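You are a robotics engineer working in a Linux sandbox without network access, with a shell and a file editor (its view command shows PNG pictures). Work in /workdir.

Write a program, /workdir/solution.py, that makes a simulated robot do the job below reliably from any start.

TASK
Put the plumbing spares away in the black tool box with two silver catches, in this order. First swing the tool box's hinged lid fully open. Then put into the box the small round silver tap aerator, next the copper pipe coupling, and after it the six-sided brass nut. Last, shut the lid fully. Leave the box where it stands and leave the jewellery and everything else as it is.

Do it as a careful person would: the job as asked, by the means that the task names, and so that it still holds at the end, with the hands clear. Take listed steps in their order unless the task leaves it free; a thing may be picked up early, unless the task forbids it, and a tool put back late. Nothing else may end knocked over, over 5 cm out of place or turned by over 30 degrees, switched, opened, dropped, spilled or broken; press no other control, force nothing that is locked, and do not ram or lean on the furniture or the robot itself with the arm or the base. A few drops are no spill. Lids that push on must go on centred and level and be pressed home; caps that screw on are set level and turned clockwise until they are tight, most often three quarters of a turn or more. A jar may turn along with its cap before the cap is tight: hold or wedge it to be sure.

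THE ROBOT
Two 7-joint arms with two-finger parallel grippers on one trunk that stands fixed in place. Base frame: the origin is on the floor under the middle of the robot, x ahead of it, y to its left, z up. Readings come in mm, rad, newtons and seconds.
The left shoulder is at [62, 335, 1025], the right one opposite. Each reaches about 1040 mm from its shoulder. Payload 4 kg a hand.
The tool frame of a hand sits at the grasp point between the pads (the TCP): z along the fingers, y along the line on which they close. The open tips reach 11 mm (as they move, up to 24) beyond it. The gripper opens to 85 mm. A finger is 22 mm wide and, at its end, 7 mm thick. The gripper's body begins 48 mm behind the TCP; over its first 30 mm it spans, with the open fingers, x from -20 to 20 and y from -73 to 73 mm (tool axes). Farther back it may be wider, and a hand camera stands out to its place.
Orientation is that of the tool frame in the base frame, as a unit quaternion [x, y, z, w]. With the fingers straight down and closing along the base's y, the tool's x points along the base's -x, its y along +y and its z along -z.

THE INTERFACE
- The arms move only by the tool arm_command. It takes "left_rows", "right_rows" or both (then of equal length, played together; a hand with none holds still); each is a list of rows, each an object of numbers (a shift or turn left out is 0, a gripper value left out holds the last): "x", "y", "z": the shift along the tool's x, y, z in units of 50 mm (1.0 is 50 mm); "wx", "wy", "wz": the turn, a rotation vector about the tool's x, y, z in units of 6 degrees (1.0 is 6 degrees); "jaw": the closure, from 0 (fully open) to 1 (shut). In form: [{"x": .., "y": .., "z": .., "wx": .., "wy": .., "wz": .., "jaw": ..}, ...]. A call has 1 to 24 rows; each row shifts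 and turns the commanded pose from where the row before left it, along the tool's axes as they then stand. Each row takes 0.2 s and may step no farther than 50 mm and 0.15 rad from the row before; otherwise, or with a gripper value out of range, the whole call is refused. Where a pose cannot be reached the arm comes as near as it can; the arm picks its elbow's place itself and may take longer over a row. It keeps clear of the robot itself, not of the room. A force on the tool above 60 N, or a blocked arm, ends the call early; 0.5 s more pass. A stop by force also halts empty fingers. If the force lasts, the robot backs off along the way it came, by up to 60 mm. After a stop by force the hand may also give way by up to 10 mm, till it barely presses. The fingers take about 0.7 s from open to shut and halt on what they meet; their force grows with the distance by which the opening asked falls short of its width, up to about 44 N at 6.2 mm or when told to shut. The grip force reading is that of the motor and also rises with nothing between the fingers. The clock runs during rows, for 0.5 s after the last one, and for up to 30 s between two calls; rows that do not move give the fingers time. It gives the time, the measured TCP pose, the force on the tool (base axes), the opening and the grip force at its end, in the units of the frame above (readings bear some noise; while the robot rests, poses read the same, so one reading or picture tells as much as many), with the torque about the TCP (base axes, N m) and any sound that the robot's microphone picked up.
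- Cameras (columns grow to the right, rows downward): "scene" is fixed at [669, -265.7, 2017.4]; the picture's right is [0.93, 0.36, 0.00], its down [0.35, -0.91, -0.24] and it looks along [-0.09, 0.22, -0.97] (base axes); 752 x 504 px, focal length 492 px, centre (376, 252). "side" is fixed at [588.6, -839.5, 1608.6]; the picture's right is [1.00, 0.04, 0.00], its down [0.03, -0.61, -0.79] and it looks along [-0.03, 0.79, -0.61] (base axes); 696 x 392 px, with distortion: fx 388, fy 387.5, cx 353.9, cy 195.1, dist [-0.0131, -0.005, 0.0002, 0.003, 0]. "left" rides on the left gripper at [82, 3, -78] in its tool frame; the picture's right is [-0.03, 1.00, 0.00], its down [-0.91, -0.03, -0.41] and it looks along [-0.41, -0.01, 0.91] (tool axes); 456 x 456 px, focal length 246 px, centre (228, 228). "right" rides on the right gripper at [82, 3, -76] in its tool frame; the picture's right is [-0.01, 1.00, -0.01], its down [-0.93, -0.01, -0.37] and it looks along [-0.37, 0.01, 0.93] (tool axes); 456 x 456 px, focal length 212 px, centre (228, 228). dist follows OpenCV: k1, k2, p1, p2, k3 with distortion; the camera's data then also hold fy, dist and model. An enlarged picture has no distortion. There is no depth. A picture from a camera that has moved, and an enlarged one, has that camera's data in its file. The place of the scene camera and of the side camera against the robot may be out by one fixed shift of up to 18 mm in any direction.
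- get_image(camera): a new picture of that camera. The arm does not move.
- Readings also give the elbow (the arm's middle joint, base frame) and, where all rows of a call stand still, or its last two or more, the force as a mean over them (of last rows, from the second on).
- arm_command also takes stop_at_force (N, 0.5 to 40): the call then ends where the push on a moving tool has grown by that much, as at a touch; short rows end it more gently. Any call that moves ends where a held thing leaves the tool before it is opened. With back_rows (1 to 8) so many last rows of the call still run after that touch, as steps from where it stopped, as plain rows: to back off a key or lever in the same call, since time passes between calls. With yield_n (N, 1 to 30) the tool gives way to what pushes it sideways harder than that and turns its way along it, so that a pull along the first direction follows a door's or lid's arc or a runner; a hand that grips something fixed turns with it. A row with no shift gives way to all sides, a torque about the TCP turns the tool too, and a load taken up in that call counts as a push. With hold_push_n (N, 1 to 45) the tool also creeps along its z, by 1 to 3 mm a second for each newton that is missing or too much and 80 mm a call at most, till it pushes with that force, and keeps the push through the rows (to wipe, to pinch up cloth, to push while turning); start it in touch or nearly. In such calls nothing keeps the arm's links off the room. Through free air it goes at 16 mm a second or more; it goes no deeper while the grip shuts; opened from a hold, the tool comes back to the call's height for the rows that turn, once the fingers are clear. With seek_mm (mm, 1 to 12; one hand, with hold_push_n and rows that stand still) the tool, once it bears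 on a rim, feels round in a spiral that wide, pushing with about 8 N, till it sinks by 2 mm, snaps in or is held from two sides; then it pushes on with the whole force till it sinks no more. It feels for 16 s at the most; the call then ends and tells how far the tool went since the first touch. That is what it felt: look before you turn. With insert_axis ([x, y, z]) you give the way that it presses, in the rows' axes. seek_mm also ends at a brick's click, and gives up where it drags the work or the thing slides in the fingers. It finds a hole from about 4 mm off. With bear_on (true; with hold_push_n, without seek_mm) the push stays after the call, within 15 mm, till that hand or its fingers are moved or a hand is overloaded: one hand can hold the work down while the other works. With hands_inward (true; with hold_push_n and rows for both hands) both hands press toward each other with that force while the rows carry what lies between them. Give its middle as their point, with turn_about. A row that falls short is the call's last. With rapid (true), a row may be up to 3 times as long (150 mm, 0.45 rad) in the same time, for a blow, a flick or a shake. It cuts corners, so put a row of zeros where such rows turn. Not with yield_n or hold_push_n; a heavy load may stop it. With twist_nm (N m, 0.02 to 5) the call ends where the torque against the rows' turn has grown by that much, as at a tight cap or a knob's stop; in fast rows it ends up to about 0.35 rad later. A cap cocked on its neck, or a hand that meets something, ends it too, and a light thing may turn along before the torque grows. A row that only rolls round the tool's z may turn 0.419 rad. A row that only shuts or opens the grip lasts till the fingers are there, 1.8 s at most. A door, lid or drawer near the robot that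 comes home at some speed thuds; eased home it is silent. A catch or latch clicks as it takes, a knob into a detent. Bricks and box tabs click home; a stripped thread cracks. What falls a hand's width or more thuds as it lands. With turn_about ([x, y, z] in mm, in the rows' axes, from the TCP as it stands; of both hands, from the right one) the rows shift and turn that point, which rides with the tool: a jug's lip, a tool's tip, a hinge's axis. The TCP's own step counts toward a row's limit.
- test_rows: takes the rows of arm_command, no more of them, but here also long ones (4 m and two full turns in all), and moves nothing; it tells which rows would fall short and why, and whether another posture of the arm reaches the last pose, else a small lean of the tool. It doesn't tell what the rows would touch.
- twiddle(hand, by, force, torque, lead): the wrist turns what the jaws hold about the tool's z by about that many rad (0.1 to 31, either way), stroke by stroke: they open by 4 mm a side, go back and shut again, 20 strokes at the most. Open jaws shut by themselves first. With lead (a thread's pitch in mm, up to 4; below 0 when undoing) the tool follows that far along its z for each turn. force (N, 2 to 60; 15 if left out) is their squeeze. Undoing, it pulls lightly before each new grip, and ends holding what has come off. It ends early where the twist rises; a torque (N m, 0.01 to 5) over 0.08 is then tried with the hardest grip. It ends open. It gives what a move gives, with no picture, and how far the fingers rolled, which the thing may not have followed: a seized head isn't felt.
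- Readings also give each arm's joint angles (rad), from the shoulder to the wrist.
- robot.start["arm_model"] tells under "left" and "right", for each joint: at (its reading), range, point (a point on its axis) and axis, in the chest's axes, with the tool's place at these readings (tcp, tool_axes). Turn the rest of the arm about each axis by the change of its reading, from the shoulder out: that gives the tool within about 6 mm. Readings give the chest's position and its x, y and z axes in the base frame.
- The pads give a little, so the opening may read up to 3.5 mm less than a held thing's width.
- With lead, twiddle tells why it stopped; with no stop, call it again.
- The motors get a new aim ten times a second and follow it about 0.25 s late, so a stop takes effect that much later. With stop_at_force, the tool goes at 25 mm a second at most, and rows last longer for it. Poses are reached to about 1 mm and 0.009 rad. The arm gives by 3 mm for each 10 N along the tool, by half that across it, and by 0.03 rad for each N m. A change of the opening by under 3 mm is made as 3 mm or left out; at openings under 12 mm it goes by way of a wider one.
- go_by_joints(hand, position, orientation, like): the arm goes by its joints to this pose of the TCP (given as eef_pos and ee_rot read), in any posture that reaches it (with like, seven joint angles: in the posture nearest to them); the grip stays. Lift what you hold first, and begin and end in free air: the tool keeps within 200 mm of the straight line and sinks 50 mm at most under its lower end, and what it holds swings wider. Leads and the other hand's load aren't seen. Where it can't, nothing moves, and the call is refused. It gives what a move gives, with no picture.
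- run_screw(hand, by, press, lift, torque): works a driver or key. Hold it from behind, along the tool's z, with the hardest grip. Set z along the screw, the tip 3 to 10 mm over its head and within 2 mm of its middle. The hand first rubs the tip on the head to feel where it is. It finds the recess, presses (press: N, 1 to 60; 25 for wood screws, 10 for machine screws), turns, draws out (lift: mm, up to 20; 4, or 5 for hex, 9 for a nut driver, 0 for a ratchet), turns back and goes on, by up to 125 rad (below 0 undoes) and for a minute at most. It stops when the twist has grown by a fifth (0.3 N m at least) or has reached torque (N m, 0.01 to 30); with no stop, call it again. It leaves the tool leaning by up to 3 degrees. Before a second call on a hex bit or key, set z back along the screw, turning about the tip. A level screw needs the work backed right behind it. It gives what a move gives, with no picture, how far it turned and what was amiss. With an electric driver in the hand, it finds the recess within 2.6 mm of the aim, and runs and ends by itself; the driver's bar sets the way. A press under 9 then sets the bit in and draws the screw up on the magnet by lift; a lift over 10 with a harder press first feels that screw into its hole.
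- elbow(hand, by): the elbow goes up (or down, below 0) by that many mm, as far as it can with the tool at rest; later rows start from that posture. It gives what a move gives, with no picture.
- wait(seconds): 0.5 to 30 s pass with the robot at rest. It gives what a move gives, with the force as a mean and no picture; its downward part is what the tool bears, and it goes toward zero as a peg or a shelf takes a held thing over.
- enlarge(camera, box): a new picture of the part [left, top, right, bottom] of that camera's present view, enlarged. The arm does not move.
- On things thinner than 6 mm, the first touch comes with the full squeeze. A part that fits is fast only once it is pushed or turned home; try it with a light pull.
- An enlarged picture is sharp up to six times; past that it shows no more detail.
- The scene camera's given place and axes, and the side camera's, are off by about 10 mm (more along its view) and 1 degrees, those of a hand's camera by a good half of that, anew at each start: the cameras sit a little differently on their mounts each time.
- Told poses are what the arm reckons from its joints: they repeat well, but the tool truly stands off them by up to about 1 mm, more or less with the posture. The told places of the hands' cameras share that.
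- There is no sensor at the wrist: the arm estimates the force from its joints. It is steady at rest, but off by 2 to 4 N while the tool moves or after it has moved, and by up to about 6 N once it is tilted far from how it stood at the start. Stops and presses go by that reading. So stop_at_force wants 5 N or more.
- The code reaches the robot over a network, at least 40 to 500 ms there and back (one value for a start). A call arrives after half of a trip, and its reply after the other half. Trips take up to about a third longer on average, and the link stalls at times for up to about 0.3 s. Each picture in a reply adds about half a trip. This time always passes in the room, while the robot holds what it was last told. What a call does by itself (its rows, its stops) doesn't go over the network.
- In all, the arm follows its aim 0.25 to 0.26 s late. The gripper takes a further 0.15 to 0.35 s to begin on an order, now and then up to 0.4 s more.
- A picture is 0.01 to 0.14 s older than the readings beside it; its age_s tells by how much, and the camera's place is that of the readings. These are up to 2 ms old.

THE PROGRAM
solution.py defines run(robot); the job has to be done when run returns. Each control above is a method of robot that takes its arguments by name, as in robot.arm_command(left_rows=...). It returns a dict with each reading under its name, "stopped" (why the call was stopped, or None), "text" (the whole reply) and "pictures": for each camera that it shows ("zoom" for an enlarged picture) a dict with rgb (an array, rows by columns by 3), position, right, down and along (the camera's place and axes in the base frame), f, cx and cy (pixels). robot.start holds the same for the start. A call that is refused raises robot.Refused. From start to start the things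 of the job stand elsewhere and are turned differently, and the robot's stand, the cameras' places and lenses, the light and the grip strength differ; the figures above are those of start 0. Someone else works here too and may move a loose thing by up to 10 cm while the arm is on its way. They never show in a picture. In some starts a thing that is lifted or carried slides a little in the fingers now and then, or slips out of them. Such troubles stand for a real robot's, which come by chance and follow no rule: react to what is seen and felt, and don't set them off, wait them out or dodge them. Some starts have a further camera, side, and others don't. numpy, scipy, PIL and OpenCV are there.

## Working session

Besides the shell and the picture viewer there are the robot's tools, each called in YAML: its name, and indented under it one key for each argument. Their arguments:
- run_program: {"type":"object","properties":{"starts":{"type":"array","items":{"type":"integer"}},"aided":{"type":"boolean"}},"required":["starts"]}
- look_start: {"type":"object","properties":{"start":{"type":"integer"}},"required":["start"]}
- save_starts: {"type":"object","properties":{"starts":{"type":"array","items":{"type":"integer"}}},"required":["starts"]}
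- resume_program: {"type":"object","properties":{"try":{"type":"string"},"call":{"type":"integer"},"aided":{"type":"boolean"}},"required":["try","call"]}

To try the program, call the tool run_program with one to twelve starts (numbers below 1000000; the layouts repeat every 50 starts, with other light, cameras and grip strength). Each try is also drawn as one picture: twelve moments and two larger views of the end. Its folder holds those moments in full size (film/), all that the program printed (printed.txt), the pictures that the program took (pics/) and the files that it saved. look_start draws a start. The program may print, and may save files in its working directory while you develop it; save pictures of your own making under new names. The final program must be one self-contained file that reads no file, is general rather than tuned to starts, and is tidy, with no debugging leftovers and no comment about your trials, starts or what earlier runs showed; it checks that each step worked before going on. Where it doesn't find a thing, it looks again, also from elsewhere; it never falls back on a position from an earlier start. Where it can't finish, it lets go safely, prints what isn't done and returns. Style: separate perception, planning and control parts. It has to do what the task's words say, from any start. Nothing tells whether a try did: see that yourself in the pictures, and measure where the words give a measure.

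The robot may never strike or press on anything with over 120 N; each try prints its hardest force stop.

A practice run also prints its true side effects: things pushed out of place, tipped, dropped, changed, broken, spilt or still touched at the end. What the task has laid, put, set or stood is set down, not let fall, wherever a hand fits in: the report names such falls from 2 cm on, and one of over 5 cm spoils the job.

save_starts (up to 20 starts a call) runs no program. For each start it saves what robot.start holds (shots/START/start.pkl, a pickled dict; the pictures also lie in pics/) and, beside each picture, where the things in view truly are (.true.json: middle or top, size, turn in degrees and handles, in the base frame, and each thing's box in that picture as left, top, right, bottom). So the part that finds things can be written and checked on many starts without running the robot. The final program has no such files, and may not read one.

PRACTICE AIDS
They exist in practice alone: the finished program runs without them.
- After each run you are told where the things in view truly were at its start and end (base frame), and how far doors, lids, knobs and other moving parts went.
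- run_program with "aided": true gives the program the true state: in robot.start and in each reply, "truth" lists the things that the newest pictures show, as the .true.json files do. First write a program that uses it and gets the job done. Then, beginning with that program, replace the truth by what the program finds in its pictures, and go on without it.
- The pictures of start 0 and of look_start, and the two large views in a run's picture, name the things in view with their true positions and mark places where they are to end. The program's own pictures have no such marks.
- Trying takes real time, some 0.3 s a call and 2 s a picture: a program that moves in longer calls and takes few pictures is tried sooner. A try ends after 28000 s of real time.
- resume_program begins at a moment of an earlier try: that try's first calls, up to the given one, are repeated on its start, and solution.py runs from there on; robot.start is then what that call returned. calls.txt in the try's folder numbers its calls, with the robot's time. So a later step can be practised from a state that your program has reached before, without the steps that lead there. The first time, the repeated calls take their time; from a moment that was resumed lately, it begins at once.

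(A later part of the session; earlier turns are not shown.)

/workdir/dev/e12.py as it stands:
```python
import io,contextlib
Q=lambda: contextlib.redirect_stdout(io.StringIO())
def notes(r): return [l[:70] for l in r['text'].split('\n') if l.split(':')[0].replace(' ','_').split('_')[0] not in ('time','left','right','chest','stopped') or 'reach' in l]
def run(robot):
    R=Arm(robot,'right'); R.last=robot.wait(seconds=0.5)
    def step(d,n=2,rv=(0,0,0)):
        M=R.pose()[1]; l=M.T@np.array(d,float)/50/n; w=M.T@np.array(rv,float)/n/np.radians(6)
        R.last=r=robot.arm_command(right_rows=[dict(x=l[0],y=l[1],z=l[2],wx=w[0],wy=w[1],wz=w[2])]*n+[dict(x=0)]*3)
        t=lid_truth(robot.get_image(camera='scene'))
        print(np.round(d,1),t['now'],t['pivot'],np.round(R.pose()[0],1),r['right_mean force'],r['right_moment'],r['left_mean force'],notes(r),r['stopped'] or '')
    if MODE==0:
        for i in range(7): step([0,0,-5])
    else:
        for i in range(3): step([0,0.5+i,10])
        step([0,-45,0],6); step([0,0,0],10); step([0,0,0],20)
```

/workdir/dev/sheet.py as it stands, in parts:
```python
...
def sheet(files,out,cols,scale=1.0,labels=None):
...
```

resume_program:
  try: "019_start6"
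  call: 13
  aided: true

```text
start 6: the program ran to its end; ended at 40 s after 15 calls; force stops 0; side effects: tool box is still touched; picture: runs/020_start6/film.png
truly, at the start (base frame, mm): tool box lid middle [703.0, 101.0, 973.0], turned to -0.0 degrees (shut 0.0, open 105.0); scaled tap aerator middle [684.0, -215.0, 816.0], turned 62.0 degrees; copper coupling middle [771.0, -149.0, 816.0], turned 180.0 degrees; brass union nut middle [875.0, -377.0, 813.0], turned 64.0 degrees
truly, at the end (base frame, mm): tool box lid middle [713.0, 101.0, 973.0], turned to -0.0 degrees (shut 0.0, open 105.0); scaled tap aerator middle [684.0, -215.0, 816.0], turned 62.0 degrees; copper coupling middle [771.0, -149.0, 816.0], turned 180.0 degrees; brass union nut middle [875.0, -377.0, 813.0], turned 64.0 degrees; tool box middle [713.0, 102.0, 868.0], turned 6.0 degrees; tin of wax middle [872.0, 343.0, 844.0], turned -94.0 degrees; weekly pill box Monday lid middle [669.0, -328.0, 828.0], turned to -0.0 degrees (shut 0.0, open 110.0); UV steriliser door middle [916.0, -207.0, 893.0], turned to 0.0 degrees (shut 0.0, open 105.0); weekly pill box Tuesday lid middle [672.0, -354.0, 828.0], turned to -0.0 degrees (shut 0.0, open 110.0); baby things chest top drawer middle [841.0, 205.0, 657.0], slid to -0.0 (shut 0.0, open 532.0); tin of wax middle [879.0, 443.0, 844.0], turned -94.0 degrees; weekly pill box Wednesday lid middle [675.0, -379.0, 828.0], turned to -0.0 degrees (shut 0.0, open 110.0); heated roller set switch middle [969.0, 182.0, 824.0], slid to -0.0 (shut 0.0, open 12.0); weekly pill box Thursday lid middle [678.0, -405.0, 833.0], turned to 13.3 degrees (shut 0.0, open 110.0); wax warmer dial middle [960.0, 375.0, 846.0], turned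 to 0.0 degrees (shut 0.0, open 100.0); weekly pill box middle [679.0, -405.0, 816.0], turned -84.0 degrees
truly, parts that move: tool box lid turns from 0 (shut) to 105 (open) degrees: -0 at the start, -0 to -0 on the way, -0 at the end; wax warmer dial turns from 0 (shut) to 100 (open) degrees: 0 at the start, 0 to 0 on the way, 0 at the end; heated roller set switch slides from 0 (shut) to 12 (open) mm: -0 at the start, -0 to -0 on the way, -0 at the end; UV steriliser door turns from 0 (shut) to 105 (open) degrees: 0 at the start, 0 to 0 on the way, 0 at the end; weekly pill box Monday lid turns from 0 (shut) to 110 (open) degrees: -0 at the start, -0 to -0 on the way, -0 at the end; weekly pill box Tuesday lid turns from 0 (shut) to 110 (open) degrees: -0 at the start, -0 to -0 on the way, -0 at the end; weekly pill box Wednesday lid turns from 0 (shut) to 110 (open) degrees: -0 at the start, -0 to -0 on the way, -0 at the end; weekly pill box Thursday lid turns from 0 (shut) to 110 (open) degrees: 13.3 at the start, 13.3 to 13.3 on the way, 13.3 at the end
[ 0  0 -5] -0.0 [701.0, 207.0, 931.0] [656.8 -17.5 918.7] [-5.14, -36.15, 8.44] [0.32, 0.12, 1.47] [-1.27, 32.81, 5.41] [] 
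[ 0  0 -5] -0.0 [701.0, 207.0, 931.0] [656.9 -17.4 918.2] [-4.75, -36.18, 15.43] [0.38, 0.4, 1.51] [-1.05, 32.78, 5.25] [] 
[ 0  0 -5] -0.0 [701.0, 207.0, 931.0] [657.8 -17.  913.4] [-3.82, -34.5, 16.14] [0.08, 0.32, 1.15] [-0.85, 32.31, 5.3] [] 
[ 0  0 -5] -0.0 [701.0, 207.0, 931.0] [658.2 -16.4 907.5] [-4.77, -34.08, 14.53] [0.08, 0.2, 0.98] [-0.33, 31.77, 5.46] [] 
[ 0  0 -5] -0.0 [701.0, 207.0, 931.0] [659.  -16.1 902.5] [-3.38, -32.63, 14.97] [0.02, 0.18, 0.86] [-0.16, 31.32, 5.25] [] 
[ 0  0 -5] -0.0 [701.0, 207.0, 931.0] [659.5 -15.7 897. ] [-4.09, -31.95, 15.28] [-0.24, 0.12, 0.61] [-0.11, 30.96, 5.15] [] 
[ 0  0 -5] -0.0 [701.0, 207.0, 931.0] [659.6 -15.4 893.4] [-2.64, -30.0, 15.76] [-0.14, 0.21, 0.66] [-0.1, 30.58, 5.14] []
```

```bash
cd /workdir && (cat dev/base.py dev/e12.py; echo MODE=1) > solution.py
```

```text
(no output)
```

resume_program:
  try: "019_start6"
  call: 27
  aided: true

```text
start 6: the program ran to its end; ended at 58 s after 13 calls; force stops 0; side effects: tool box is still touched; tool box lid is still touched; picture: runs/021_start6/film.png
truly, at the start (base frame, mm): tool box lid middle [703.0, 101.0, 973.0], turned to -0.0 degrees (shut 0.0, open 105.0); scaled tap aerator middle [684.0, -215.0, 816.0], turned 62.0 degrees; copper coupling middle [771.0, -149.0, 816.0], turned 180.0 degrees; brass union nut middle [875.0, -377.0, 813.0], turned 64.0 degrees
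truly, at the end (base frame, mm): tool box lid middle [714.0, 88.0, 978.0], turned to 2.6 degrees (shut 0.0, open 105.0); copper coupling middle [771.0, -149.0, 816.0], turned 180.0 degrees; brass union nut middle [875.0, -377.0, 813.0], turned 64.0 degrees; tool box middle [714.0, 87.0, 868.0], turned 9.0 degrees; weekly pill box Monday lid middle [669.0, -328.0, 828.0], turned to -0.0 degrees (shut 0.0, open 110.0); UV steriliser door middle [916.0, -207.0, 893.0], turned to 0.0 degrees (shut 0.0, open 105.0); tin of wax middle [872.0, 343.0, 844.0], turned -94.0 degrees; weekly pill box Tuesday lid middle [672.0, -354.0, 828.0], turned to -0.0 degrees (shut 0.0, open 110.0); weekly pill box Wednesday lid middle [675.0, -379.0, 828.0], turned to -0.0 degrees (shut 0.0, open 110.0); tin of wax middle [879.0, 443.0, 844.0], turned -94.0 degrees; heated roller set switch middle [969.0, 182.0, 824.0], slid to -0.0 (shut 0.0, open 12.0); weekly pill box Thursday lid middle [678.0, -405.0, 833.0], turned to 13.3 degrees (shut 0.0, open 110.0); weekly pill box middle [679.0, -405.0, 816.0], turned -84.0 degrees; wax warmer dial middle [960.0, 375.0, 846.0], turned to 0.0 degrees (shut 0.0, open 100.0); weekly pill box Friday lid middle [682.0, -431.0, 835.0], turned to 18.4 degrees (shut 0.0, open 110.0); heated roller set lid middle [1044.0, 101.0, 917.0], turned to -0.0 degrees (shut 0.0, open 100.0)
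truly, parts that move: tool box lid turns from 0 (shut) to 105 (open) degrees: -0 at the start, -0 to 3.4 on the way, 2.6 at the end; UV steriliser door turns from 0 (shut) to 105 (open) degrees: 0 at the start, 0 to 0 on the way, 0 at the end; weekly pill box Monday lid turns from 0 (shut) to 110 (open) degrees: -0 at the start, -0 to -0 on the way, -0 at the end; weekly pill box Tuesday lid turns from 0 (shut) to 110 (open) degrees: -0 at the start, -0 to -0 on the way, -0 at the end; weekly pill box Wednesday lid turns from 0 (shut) to 110 (open) degrees: -0 at the start, -0 to -0 on the way, -0 at the end; heated roller set switch slides from 0 (shut) to 12 (open) mm: -0 at the start, -0 to -0 on the way, -0 at the end; wax warmer dial turns from 0 (shut) to 100 (open) degrees: 0 at the start, 0 to 0 on the way, 0 at the end; weekly pill box Thursday lid turns from 0 (shut) to 110 (open) degrees: 13.3 at the start, 13.3 to 13.3 on the way, 13.3 at the end
[ 0.   0.5 10. ] 3.4 [700.0, 209.0, 931.0] [659.1 -16.3 927.9] [5.5, -28.2, -8.77] [-0.12, 0.01, 0.5] [-3.5, 28.65, 5.37] [] 
[ 0.   1.5 10. ] 3.1 [698.0, 210.0, 929.0] [660.7 -15.  939.9] [4.65, -26.78, -7.6] [-0.01, 0.03, 0.06] [-6.86, 29.27, 3.08] [] 
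[ 0.   2.5 10. ] 2.8 [696.0, 212.0, 928.0] [661.2 -13.3 950.1] [7.74, -26.78, -7.36] [-0.46, -0.15, 0.05] [-7.55, 28.92, -0.21] [] 
[  0 -45   0] 2.6 [698.0, 192.0, 931.0] [654.4 -39.4 954.7] [2.35, -6.23, -2.06] [-0.1, -0.14, 0.03] [-0.33, 4.73, 1.29] [] 
[0 0 0] 2.6 [698.0, 192.0, 931.0] [654.3 -39.3 954.9] [2.13, -6.16, -1.99] [-0.12, -0.15, 0.03] [-0.32, 4.72, 1.26] [] 
[0 0 0] 2.6 [698.0, 192.0, 931.0] [654.3 -39.3 954.9] [2.14, -6.19, -1.94] [-0.12, -0.15, 0.04] [-0.39, 4.75, 1.25] []
```

```bash
cd /workdir; ls; ls dev runs; cat dev/base.py; cat dev/e11.py
```

```text
dev
pics
runs
shots
solution.py
start0
view
dev:
base.py
e1.py
e10.py
e11.py
e12.py
e2.py
e3.py
e4.py
e5.py
e6.py
e7.py
e8.py
e9.py
sheet.py
tools.py

runs:
003_start2
004_start2
005_start2
006_start2
007_start2
008_start2
009_start2
010_start2
011_start12
011_start18
011_start21
011_start5
012_start6
013_start6
014_start4
015_start6
016_start6
017_start6
018_start6
019_start6
020_start6
021_start6
import numpy as np, cv2, pickle, time
from scipy.spatial.transform import Rotation as Rot
UP=np.array([0,0,1.0])
def unit(v): v=np.asarray(v,float); return v/np.linalg.norm(v)
def frame(z,x):
    z=unit(z); x=np.asarray(x,float); x=unit(x-z*(x@z)); return np.column_stack([x,np.cross(z,x),z])
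class Arm:
    def __init__(s,robot,side):
        s.r=robot; s.side=side; s.last=robot.start; s.cmd=None
    def pose(s):
        return np.array(s.last[s.side+'_eef_pos'],float), Rot.from_quat(s.last[s.side+'_ee_rot']).as_matrix()
    def rows(s,way,mm=40,rad=0.13,start=None):
        p,R=start or s.pose(); out=[]
        for q,Q in way:
            q=np.asarray(q,float)
            rv=Rot.from_matrix(R.T@Q).as_rotvec()
            n=max(1,int(np.ceil(max(np.linalg.norm(q-p)/mm,np.linalg.norm(rv)/rad))))
            d=(q-p)/n
            for i in range(n):
                l=R.T@d/50; w=rv/n/np.radians(6)
                out.append(dict(x=l[0],y=l[1],z=l[2],wx=w[0],wy=w[1],wz=w[2]))
                R=R@Rot.from_rotvec(rv/n).as_matrix()
            p,R=q,Q
        return [{k:float(v) for k,v in r.items()} for r in out]
    def go(s,way,mm=40,rad=0.13,**kw):
        rows=s.rows(way,mm,rad,s.cmd); s.cmd=(np.array(way[-1][0],float),way[-1][1])
        for i in range(0,len(rows),24):
            s.last=s.r.arm_command(**{s.side+'_rows':rows[i:i+24]},**kw)
            if s.last['stopped'] or 'out of reach' in s.last['text']: s.cmd=None; break
        p,R=s.pose()
        print('go',np.round(p,1),'err',np.round(p-way[-1][0],1),round(float(Rot.from_matrix(R.T@way[-1][1]).magnitude()),3),'F',s.last[s.side+'_ft_force'],(s.last['stopped'] or '')[:20],[l[:90] for l in s.last['text'].split('\n') if not l.split(':')[0].replace(' ','_').split('_')[0] in ('time','left','right','chest') or 'reach' in l])
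        return s.last
    def jaw(s,j):
        s.last=s.r.arm_command(**{s.side+'_rows':[dict(jaw=j)]})
        print('jaw',j,s.last[s.side+'_gripper_width'],s.last[s.side+'_finger_force'],s.last[s.side+'_ft_force'])
    def joints(s,p,R,like=None):
        kw={} if like is None else dict(like=[float(a) for a in like])
        s.last=s.r.go_by_joints(hand=s.side,position=[float(a) for a in p],orientation=[float(a) for a in Rot.from_matrix(R).as_quat()],**kw)
        s.cmd=None
        print('joints',np.round(s.pose()[0],1),s.last[s.side+'_joint angles'],s.last['stopped'],s.last['time'])
def lid_truth(rep):
    for t in rep.get('truth',[]):
        if t['name']=='tool box lid': return t
def boxframe(t):
    piv=np.array(t['pivot']); h=np.array(t['handles'][0]); f=h-piv; f[2]=0; f=unit(f)
    return piv,f,np.cross(UP,f)
def skew(a): return np.array([[0,-a[2],a[1]],[a[2],0,-a[0]],[-a[1],a[0],0]])
class Kin:
    def __init__(s,start,side):
        m=start['arm_model'][side]; c=np.array(start['chest position'])
        s.at=np.array(m['at']); s.lim=np.array(m['range']); s.pt=np.array(m['point'])+c
        s.ax=np.array([unit(a) for a in m['axis']]); s.tcp=np.array(m['tcp'])+c; s.R=np.array(m['tool_axes']).T
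    def fk(s,q):
        R=np.eye(3); t=np.zeros(3); P=[];A=[]
        for i in range(7):
            P.append(R@s.pt[i]+t); A.append(R@s.ax[i])
            Q=Rot.from_rotvec(s.ax[i]*(q[i]-s.at[i])).as_matrix()
            t=t+R@(s.pt[i]-Q@s.pt[i]); R=R@Q
        return R@s.tcp+t,R@s.R,np.array(P),np.array(A)
def cam_in_tool(start,side):
    c=start['pictures'][side]; R=Rot.from_quat(start[side+'_ee_rot']).as_matrix(); p=np.array(start[side+'_eef_pos'])
    return R.T@(c['position']-p), R.T@np.column_stack([c['right'],c['down'],c['along']])
def cam_pose(start,side,pos,target,down):
    t,C=cam_in_tool(start,side); z=unit(np.asarray(target)-pos); d=np.asarray(down,float); d=unit(d-z*(d@z))
    R=np.column_stack([np.cross(d,z),d,z])@C.T
    return pos-R@t,R
def ik(k,p,R,q,n=60):
    q=np.array(q,float)
    for _ in range(n):
        t,Q,P,A=k.fk(q)
        e=np.r_[(p-t)/300,Rot.from_matrix(R@Q.T).as_rotvec()]
        if np.abs(e).max()<1e-4: return q
        J=np.vstack([np.cross(A,t-P).T/300,A.T])
        d=J.T@np.linalg.solve(J@J.T+1e-3*np.eye(6),e)
        q=np.clip(q+d/max(1,np.abs(d).max()/0.4),k.lim[:,0]+.05,k.lim[:,1]-.05)
    return None
def best_ik(k,p,R,near,n=40):
    rng=np.random.default_rng(0); out=[]
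    for i in range(n):
        q=ik(k,np.asarray(p,float),R,near if i==0 else np.r_[rng.uniform(-1,1),rng.uniform(0,1),rng.uniform(-1,1),1.2,rng.uniform(-2,2),rng.uniform(-1.5,1.5),rng.uniform(-2.5,2.5)])
        if q is not None:
            m=np.minimum(q-k.lim[:,0],k.lim[:,1]-q).min()
            out.append((-k.fk(q)[2][3][2]/100-5*min(m,0.4)+0.1*np.abs(q-near).sum(),q))
    return min(out,key=lambda o:o[0])[1] if out else None
import io,contextlib
Q=lambda: contextlib.redirect_stdout(io.StringIO())
def notes(r): return [l[:70] for l in r['text'].split('\n') if l.split(':')[0].replace(' ','_').split('_')[0] not in ('time','left','right','chest','stopped') or 'reach' in l]
def run(robot):
    t=lid_truth(robot.start); piv,f,a=boxframe(t)
    if a[0]>0: a=-a
    L=Arm(robot,'left'); R=Arm(robot,'right')
    def ang(tag,A):
        r=robot.get_image(camera='scene'); t=lid_truth(r); r=A.last; print(tag,t['now'],np.array(t['pivot'])-piv,t['handles'][0][2]-piv[2],'R',r['right_ft_force'],r['right_moment'],r['right_gripper_width'],r['right_finger_force'],'L',r['left_ft_force'],notes(A.last))
        return t
    DR=frame(-f,UP); DL=frame(f-0.3*UP,UP)
    def at(D,r,s,h,tip=24): return piv+f*r+a*s+UP*h-D[:,2]*tip,D
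    def both(wl,wr):
        l=L.rows([wl],1e3,1,L.cmd)[0]; r=R.rows([wr],1e3,1,R.cmd)[0]; L.cmd=wl; R.cmd=wr
        L.last=R.last=robot.arm_command(left_rows=[{k:v/4 for k,v in l.items()}]*4,right_rows=[{k:v/4 for k,v in r.items()}]*4)
        print('   dL',np.round(L.pose()[0]-wl[0],1),'dR',np.round(R.pose()[0]-wr[0],1),np.round(Rot.from_matrix(wr[1].T@R.pose()[1]).as_rotvec(),3),R.last['stopped'])
    with Q():
        L.jaw(1)
    for A,w in ((L,at(DL,-60,60,150)),(R,at(DR,260,40,150))):
        q=best_ik(Kin(robot.start,A.side),*w,np.array(robot.start[A.side+'_joint angles']))
        with Q(): A.joints(*w,q)
    D=frame(-f-0.05*a,UP)
    with Q():
        L.go([at(DL,-20,95,-15)]); L.go([at(DL,0,95,-15)],mm=4)
        R.go([at(DR,240,56,-12),at(D,225,56,-12,11)]); R.go([at(D,212,56,-12,11)],mm=3)
    for d in (8,16,24):
        both(at(DL,d,95,-15),at(D,211-d,56,-12,11)); ang(d,R)
    c=piv+f*209+a*102-12*UP; p0,R0=R.cmd; ax=np.cross(-a,UP)
    for th in (0.04,0.08,0.12,0.16,0.2,0.25,0.3):
        T=Rot.from_rotvec(ax*th).as_matrix()
        both(L.cmd,(c+T@(p0-c)-UP*th*20,T@R0)); t=ang(th,R)
    robot.get_image(camera='right')
```

```bash
cd /workdir; cat dev/tools.py dev/sheet.py; cat shots/6/pics/000_scene.true.json | head -c 5000
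```

```text
import json,cv2,numpy as np,pickle,glob
from sheet import sheet
def load(path):
    c=json.load(open(path.replace('.png','.json')))
    for k in ('position','right','down','along'): c[k]=np.array(c[k])
    c['rgb']=cv2.imread(path)[:,:,::-1].copy(); return c
def proj(c,P):
    d=np.asarray(P,float)-c['position']; z=d@c['along']; x=d@c['right']/z; y=d@c['down']/z
    if 'dist' in c and c['dist'] is not None:
        k1,k2,p1,p2,k3=c['dist']; r=x*x+y*y; g=1+k1*r+k2*r*r+k3*r**3
        x,y=x*g+2*p1*x*y+p2*(r+2*x*x),y*g+p1*(r+2*y*y)+2*p2*x*y
    return np.stack([c['cx']+c['f']*x,c['cy']+c.get('fy',c['f'])*y],-1)
def rect(c,o,eu,ev,ur,vr,s=2.0,grid=20,gain=1.0,off=0.5):
    u=np.arange(ur[0],ur[1],1/s); v=np.arange(vr[0],vr[1],1/s)
    P=o+u[None,:,None]*eu+v[:,None,None]*ev
    uv=(proj(c,P)-off).astype(np.float32)
    im=cv2.remap(c['rgb'],uv[...,0],uv[...,1],cv2.INTER_CUBIC)[:,:,::-1]
    im=np.clip(im*float(gain),0,255).astype(np.uint8).copy()
    if grid:
        for a in range(int(np.ceil(ur[0]/grid))*grid,int(ur[1]),grid):
            for b in range(int(np.ceil(vr[0]/grid))*grid,int(vr[1]),grid):
                cv2.circle(im,(int((a-ur[0])*s),int((b-vr[0])*s)),2 if (a%100==0 and b%100==0) else 1,(0,0,255) if a==0 or b==0 else (0,255,0),-1)
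    return im
import sys,cv2,numpy as np
def sheet(files,out,cols,scale=1.0,labels=None):
    ims=[]
    for i,f in enumerate(files):
        im=cv2.imread(f) if isinstance(f,str) else f
        if im is None: im=np.zeros((100,100,3),np.uint8)
        im=cv2.resize(im,None,fx=scale,fy=scale,interpolation=cv2.INTER_AREA if scale<1 else cv2.INTER_CUBIC)
        im=im.copy()
        cv2.putText(im,str(labels[i] if labels else i),(4,16),0,0.55,(0,255,255),2)
        ims.append(im)
    h=max(i.shape[0] for i in ims);w=max(i.shape[1] for i in ims)
    rows=(len(ims)+cols-1)//cols
    S=np.zeros((rows*h,cols*w,3),np.uint8)
    for k,im in enumerate(ims):
        S[k//cols*h:k//cols*h+im.shape[0],k%cols*w:k%cols*w+im.shape[1]]=im
    cv2.imwrite(out,S)
{"time_s": 0.0, "things": [{"name": "tool box lid", "centre": [703.0, 101.0, 973.0], "handles": [[711.0, -5.0, 937.0]], "moves": "turns", "axis": [-1.0, -0.08, 0.0], "pivot": [695.0, 207.0, 931.0], "now": -0.0, "shut_open": [0.0, 105.0], "box": [383, 157, 575, 305]}, {"name": "scaled tap aerator", "centre": [684.0, -215.0, 816.0], "size": [26.0, 25.0, 20.0], "yaw": 62.0, "tilt": 0, "foot_top_z": [806.0, 826.0], "box": [393, 342, 404, 354]}, {"name": "copper coupling", "centre": [771.0, -149.0, 816.0], "size": [40.0, 18.0, 18.0], "yaw": 180.0, "tilt": 54, "foot_top_z": [803.0, 829.0], "box": [434, 336, 452, 351]}, {"name": "brass union nut", "centre": [875.0, -377.0, 813.0], "size": [28.0, 24.0, 13.0], "yaw": 64.0, "tilt": 0, "foot_top_z": [806.0, 819.0], "box": [428, 449, 441, 461]}]}
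```

```bash
cd /workdir/dev; python -c "
from sheet import sheet
sheet([f'../shots/{i}/pics/000_scene.png' for i in range(12)],'../view/s0.png',3,0.8)
sheet([f'../shots/{i}/pics/000_side.png' for i in range(12)],'../view/s1.png',3,0.8)
"; ls ../runs/019_start6 ../runs/021_start6
```

```text
../runs/019_start6:
calls.txt
film
film.png
pics
printed.txt
solution.py

../runs/021_start6:
calls.txt
film
film.png
pics
printed.txt
solution.py
```

View /workdir/view/s0.png

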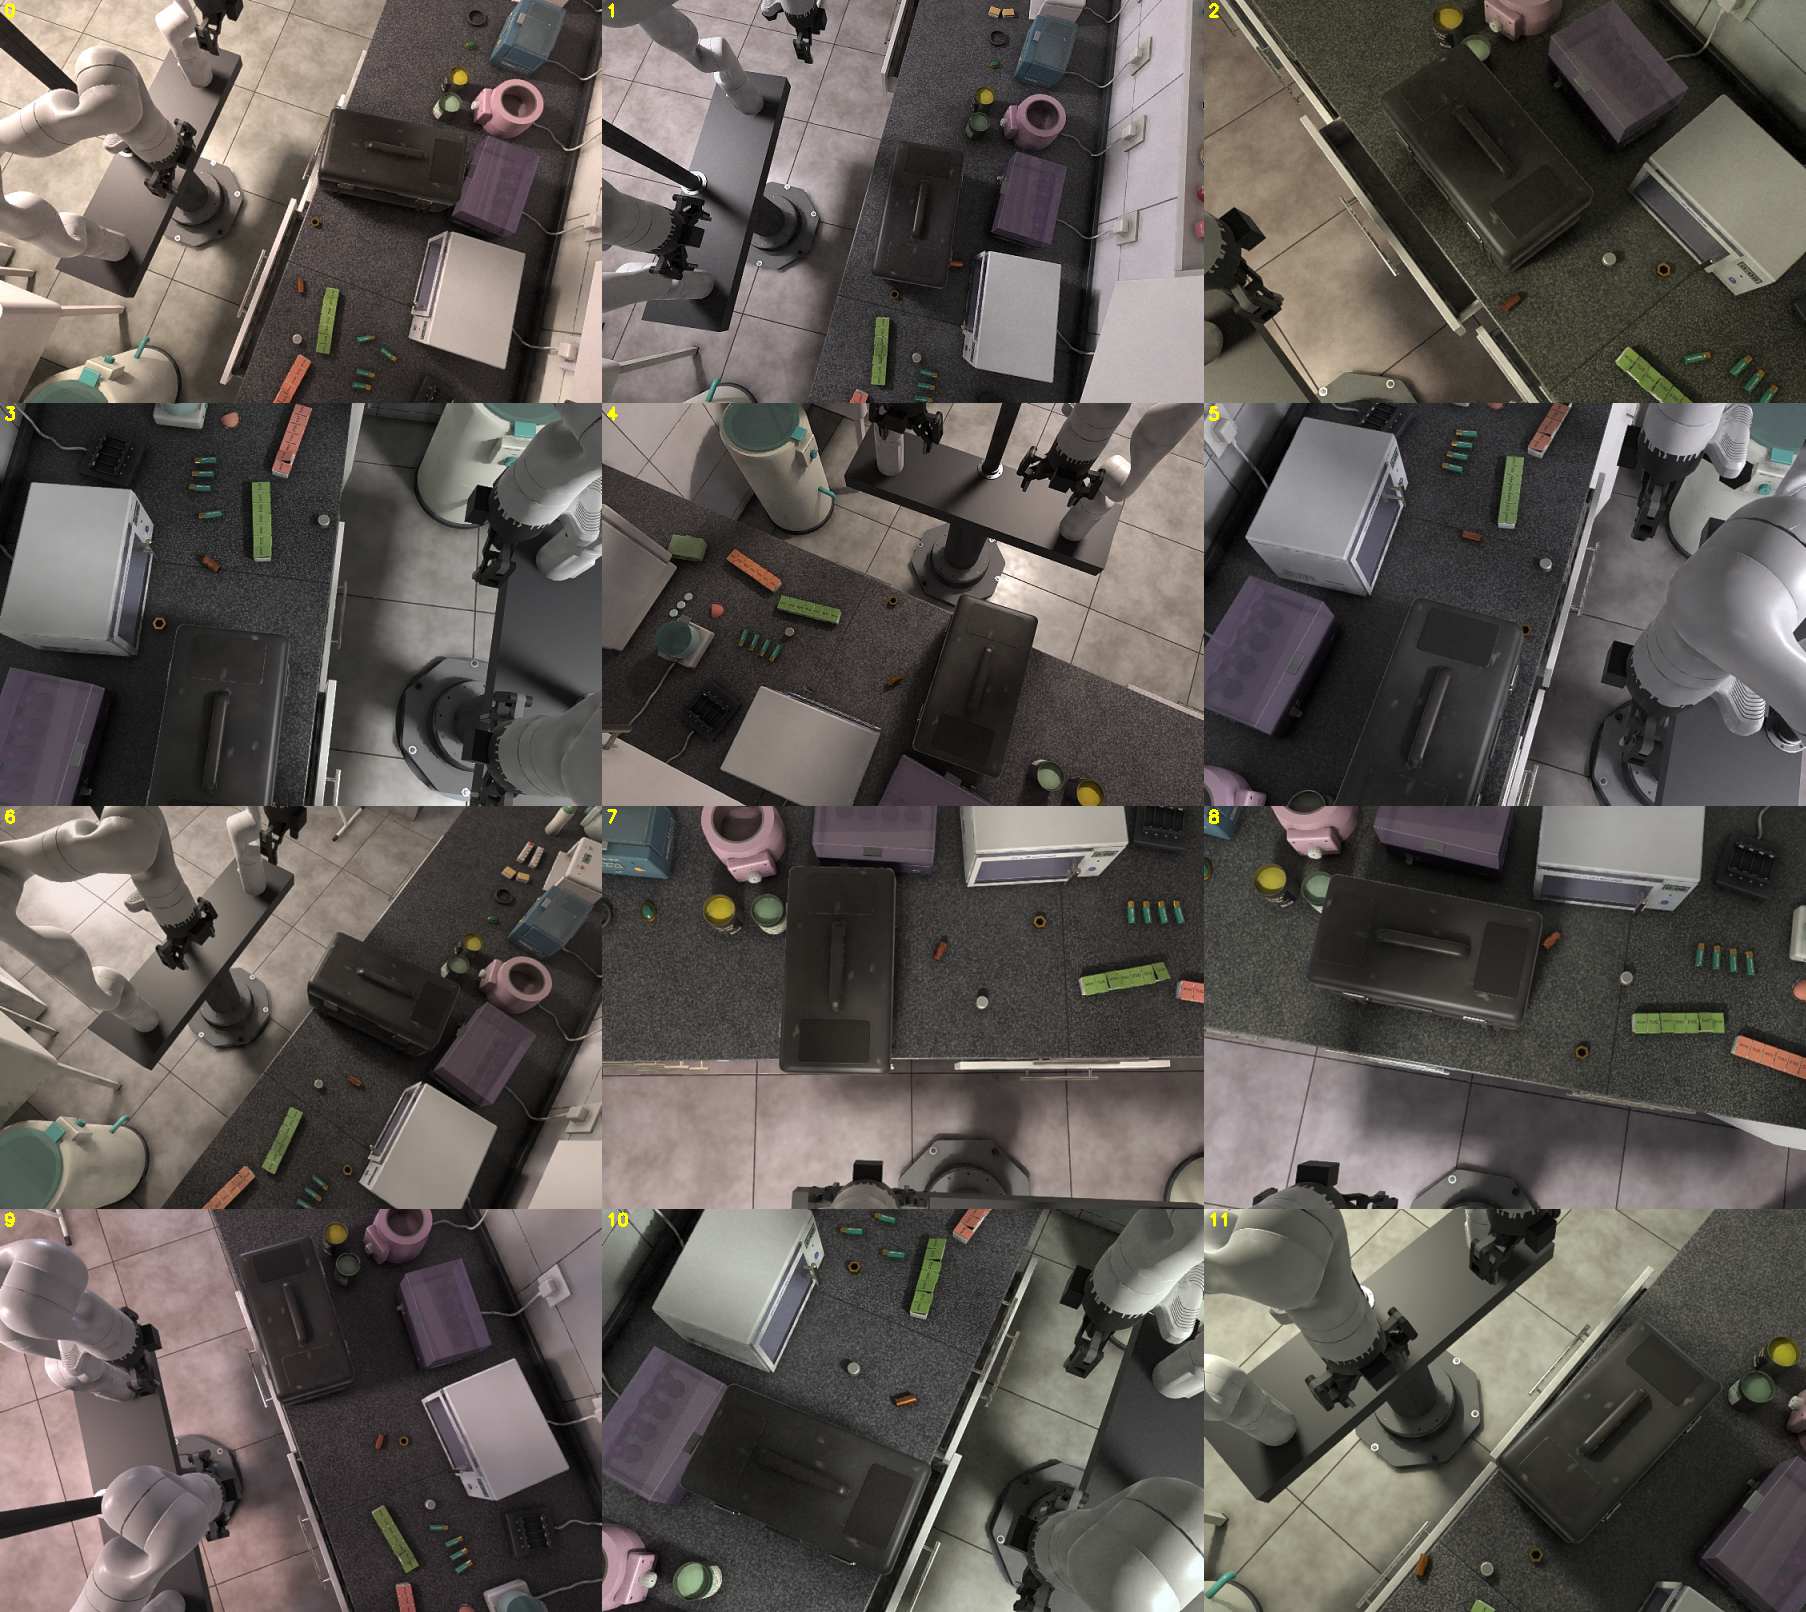

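View /workdir/view/s1.png

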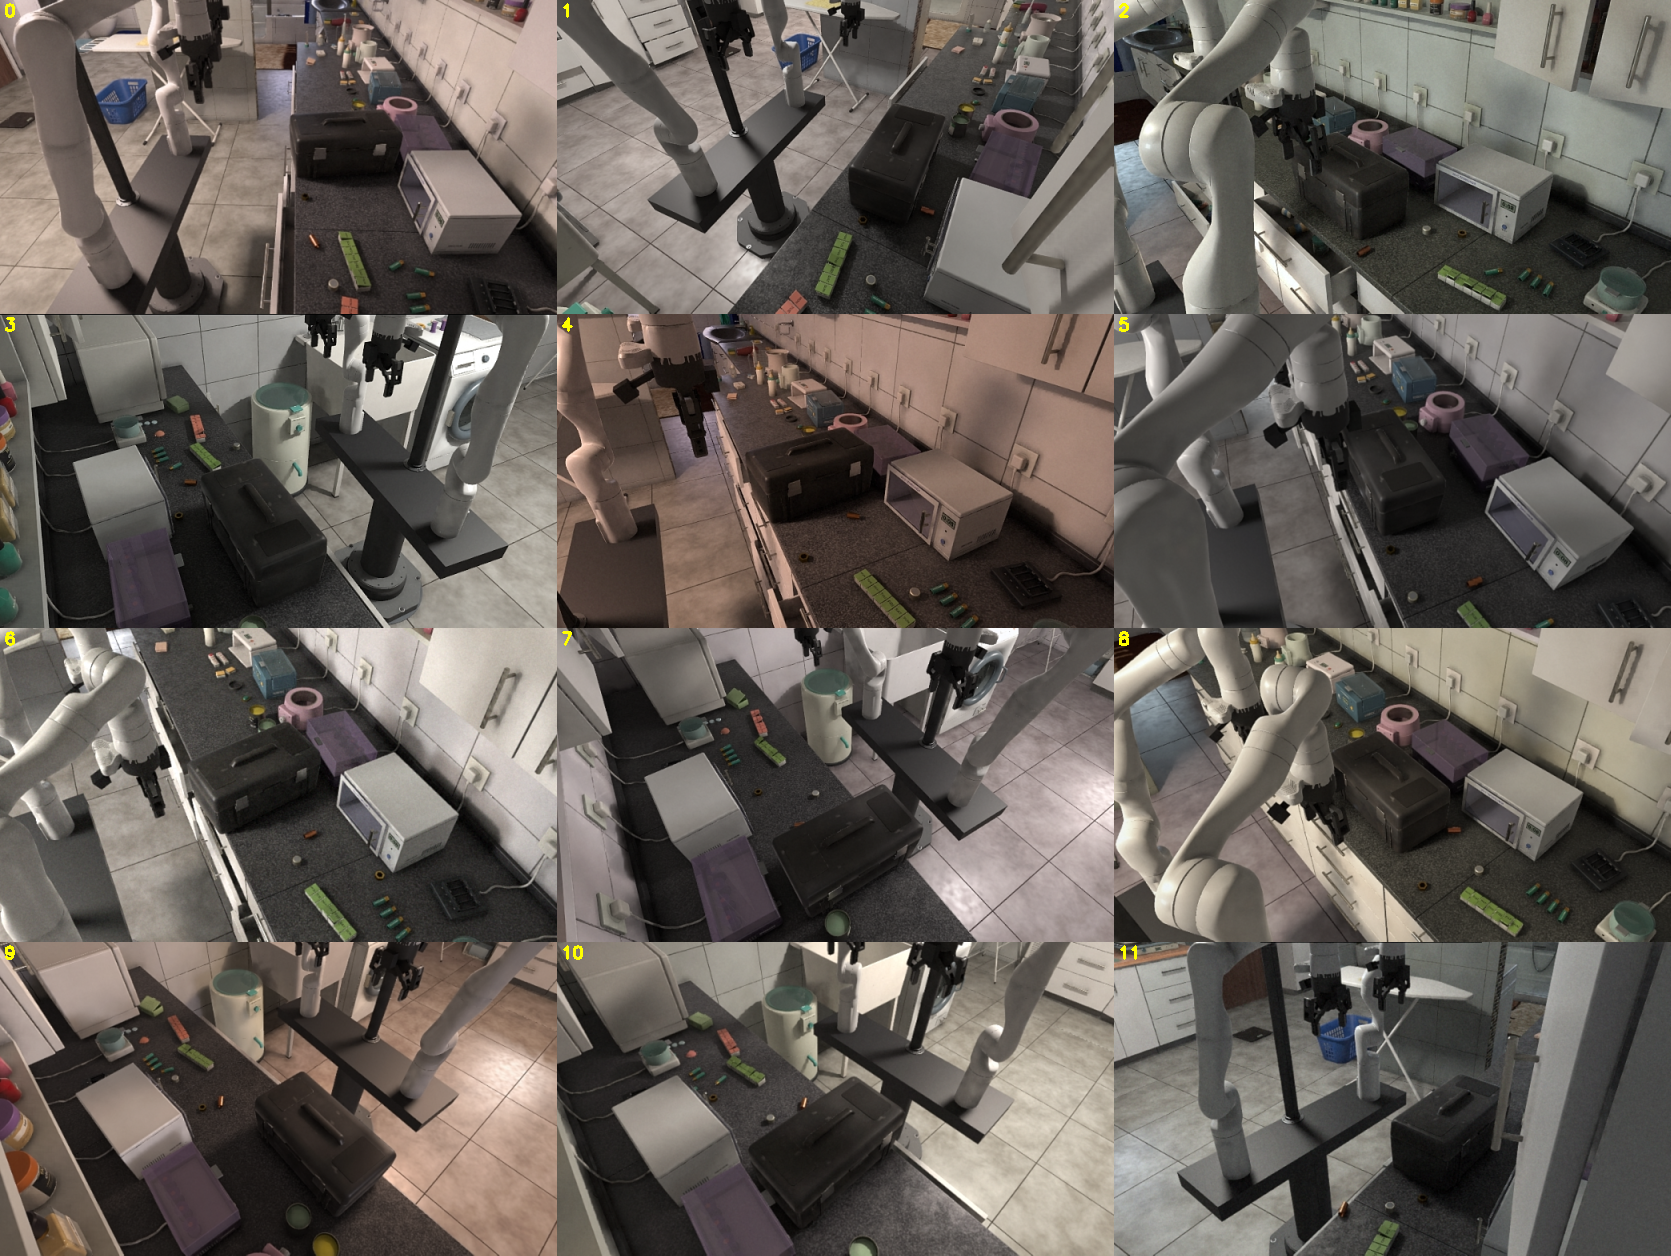

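```bash
cd /workdir; cat runs/019_start6/calls.txt | cut -c1-150 | tail -32; cat runs/019_start6/printed.txt | cut -c1-220; cat dev/e12.py
```

```text
1 1.9 s arm_command
2 5.9 s go_by_joints
3 10.4 s go_by_joints
4 12.2 s arm_command
5 14.0 s arm_command
6 16.1 s arm_command
7 17.8 s arm_command
8 19.4 s arm_command
9 19.7 s get_image
10 21.3 s arm_command
11 21.6 s get_image
12 23.2 s arm_command
13 23.4 s get_image
14 25.1 s arm_command
15 25.5 s get_image
16 27.2 s arm_command
17 27.5 s get_image
18 29.1 s arm_command
19 29.4 s get_image
20 31.1 s arm_command
21 31.3 s get_image
22 32.9 s arm_command
23 33.2 s get_image
24 34.9 s arm_command
25 35.1 s get_image
26 36.9 s arm_command
27 37.1 s get_image
28 37.4 s get_image
   dL [-0.2  8.5 -0.5] dR [ 1.  -8.8  0. ] [ 0.013 -0.002  0.   ] None
8 -0.0 [0. 0. 0.] 6.0 R [-2.3, -13.0, 0.4] [-0.08, -0.2, 0.6] 85.6 0.6 L [-3.6, 15.6, 4.5] []
   dL [ 1.8 15.7 -0.3] dR [  2.2 -15.3  -0.1] [ 0.02   0.001 -0.001] None
16 -0.0 [3. 0. 0.] 6.0 R [-2.1, -23.8, 1.3] [0.04, -0.14, 1.15] 86.7 1.9 L [-3.7, 24.1, 4.4] []
   dL [ 3.6 22.8 -0.6] dR [  2.8 -22.8  -0.2] [ 0.026 -0.001  0.003] None
24 -0.0 [6. 0. 0.] 6.0 R [-3.5, -34.2, 3.3] [0.16, -0.01, 1.44] 85.6 0.1 L [-1.4, 32.9, 5.7] []
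   dL [ 4.2 22.6 -0.3] dR [  3.  -22.7  -0.1] [0.014 0.003 0.009] None
0.04 -0.0 [6. 0. 0.] 6.0 R [-4.5, -34.6, 3.2] [0.12, 0.19, 1.01] 85.1 0.0 L [-0.4, 30.6, 5.3] []
   dL [ 4.4 22.6 -0.3] dR [  3.9 -22.5  -1.3] [0.011 0.002 0.026] None
0.08 0.1 [7. 1. 0.] 6.0 R [-3.6, -34.5, 3.4] [0.07, 0.55, 0.98] 85.1 0.0 L [-0.2, 29.6, 5.7] []
   dL [ 4.5 22.2 -0.4] dR [  5.  -22.4  -3.3] [ 0.008 -0.008  0.031] None
0.12 0.1 [7. 1. 0.] 6.0 R [-1.0, -31.3, -0.1] [-0.17, 0.71, 0.74] 84.8 0.1 L [-0.3, 29.2, 5.8] []
   dL [ 4.4 22.4 -0.4] dR [  5.6 -22.4  -4.7] [ 0.001 -0.005  0.038] None
0.16 0.4 [6. 1. 0.] 7.0 R [1.2, -30.8, -0.8] [-0.3, 0.93, 0.66] 84.8 0.1 L [-0.5, 29.0, 5.3] []
   dL [ 4.3 21.9 -0.4] dR [  6.8 -22.7  -4.7] [ 0.    -0.007  0.01 ] None
0.2 2.3 [6. 1. 0.] 15.0 R [0.3, -30.9, -3.0] [-0.1, 0.12, 0.46] 84.5 0.0 L [1.0, 27.9, 6.3] []
   dL [ 4.  21.1 -0.5] dR [  6.7 -22.4  -4.6] [-0.01  -0.009  0.013] None
0.25 2.7 [6. 1. 0.] 16.0 R [1.2, -30.2, -3.9] [-0.02, 0.2, 0.27] 84.0 0.0 L [0.7, 27.5, 5.9] []
   dL [ 4.  21.  -0.5] dR [  7.6 -22.3  -4.2] [-0.009 -0.014  0.011] None
0.3 3.4 [6. 1. 0.] 19.0 R [3.3, -29.9, -2.6] [-0.18, 0.25, 0.32] 84.0 0.1 L [0.6, 27.6, 6.0] []
import io,contextlib
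Q=lambda: contextlib.redirect_stdout(io.StringIO())
def notes(r): return [l[:70] for l in r['text'].split('\n') if l.split(':')[0].replace(' ','_').split('_')[0] not in ('time','left','right','chest','stopped') or 'reach' in l]
def run(robot):
    R=Arm(robot,'right'); R.last=robot.wait(seconds=0.5)
    def step(d,n=2,rv=(0,0,0)):
        M=R.pose()[1]; l=M.T@np.array(d,float)/50/n; w=M.T@np.array(rv,float)/n/np.radians(6)
        R.last=r=robot.arm_command(right_rows=[dict(x=l[0],y=l[1],z=l[2],wx=w[0],wy=w[1],wz=w[2])]*n+[dict(x=0)]*3)
        t=lid_truth(robot.get_image(camera='scene'))
        print(np.round(d,1),t['now'],t['pivot'],np.round(R.pose()[0],1),r['right_mean force'],r['right_moment'],r['left_mean force'],notes(r),r['stopped'] or '')
    if MODE==0:
        for i in range(7): step([0,0,-5])
    else:
        for i in range(3): step([0,0.5+i,10])
        step([0,-45,0],6); step([0,0,0],10); step([0,0,0],20)
```

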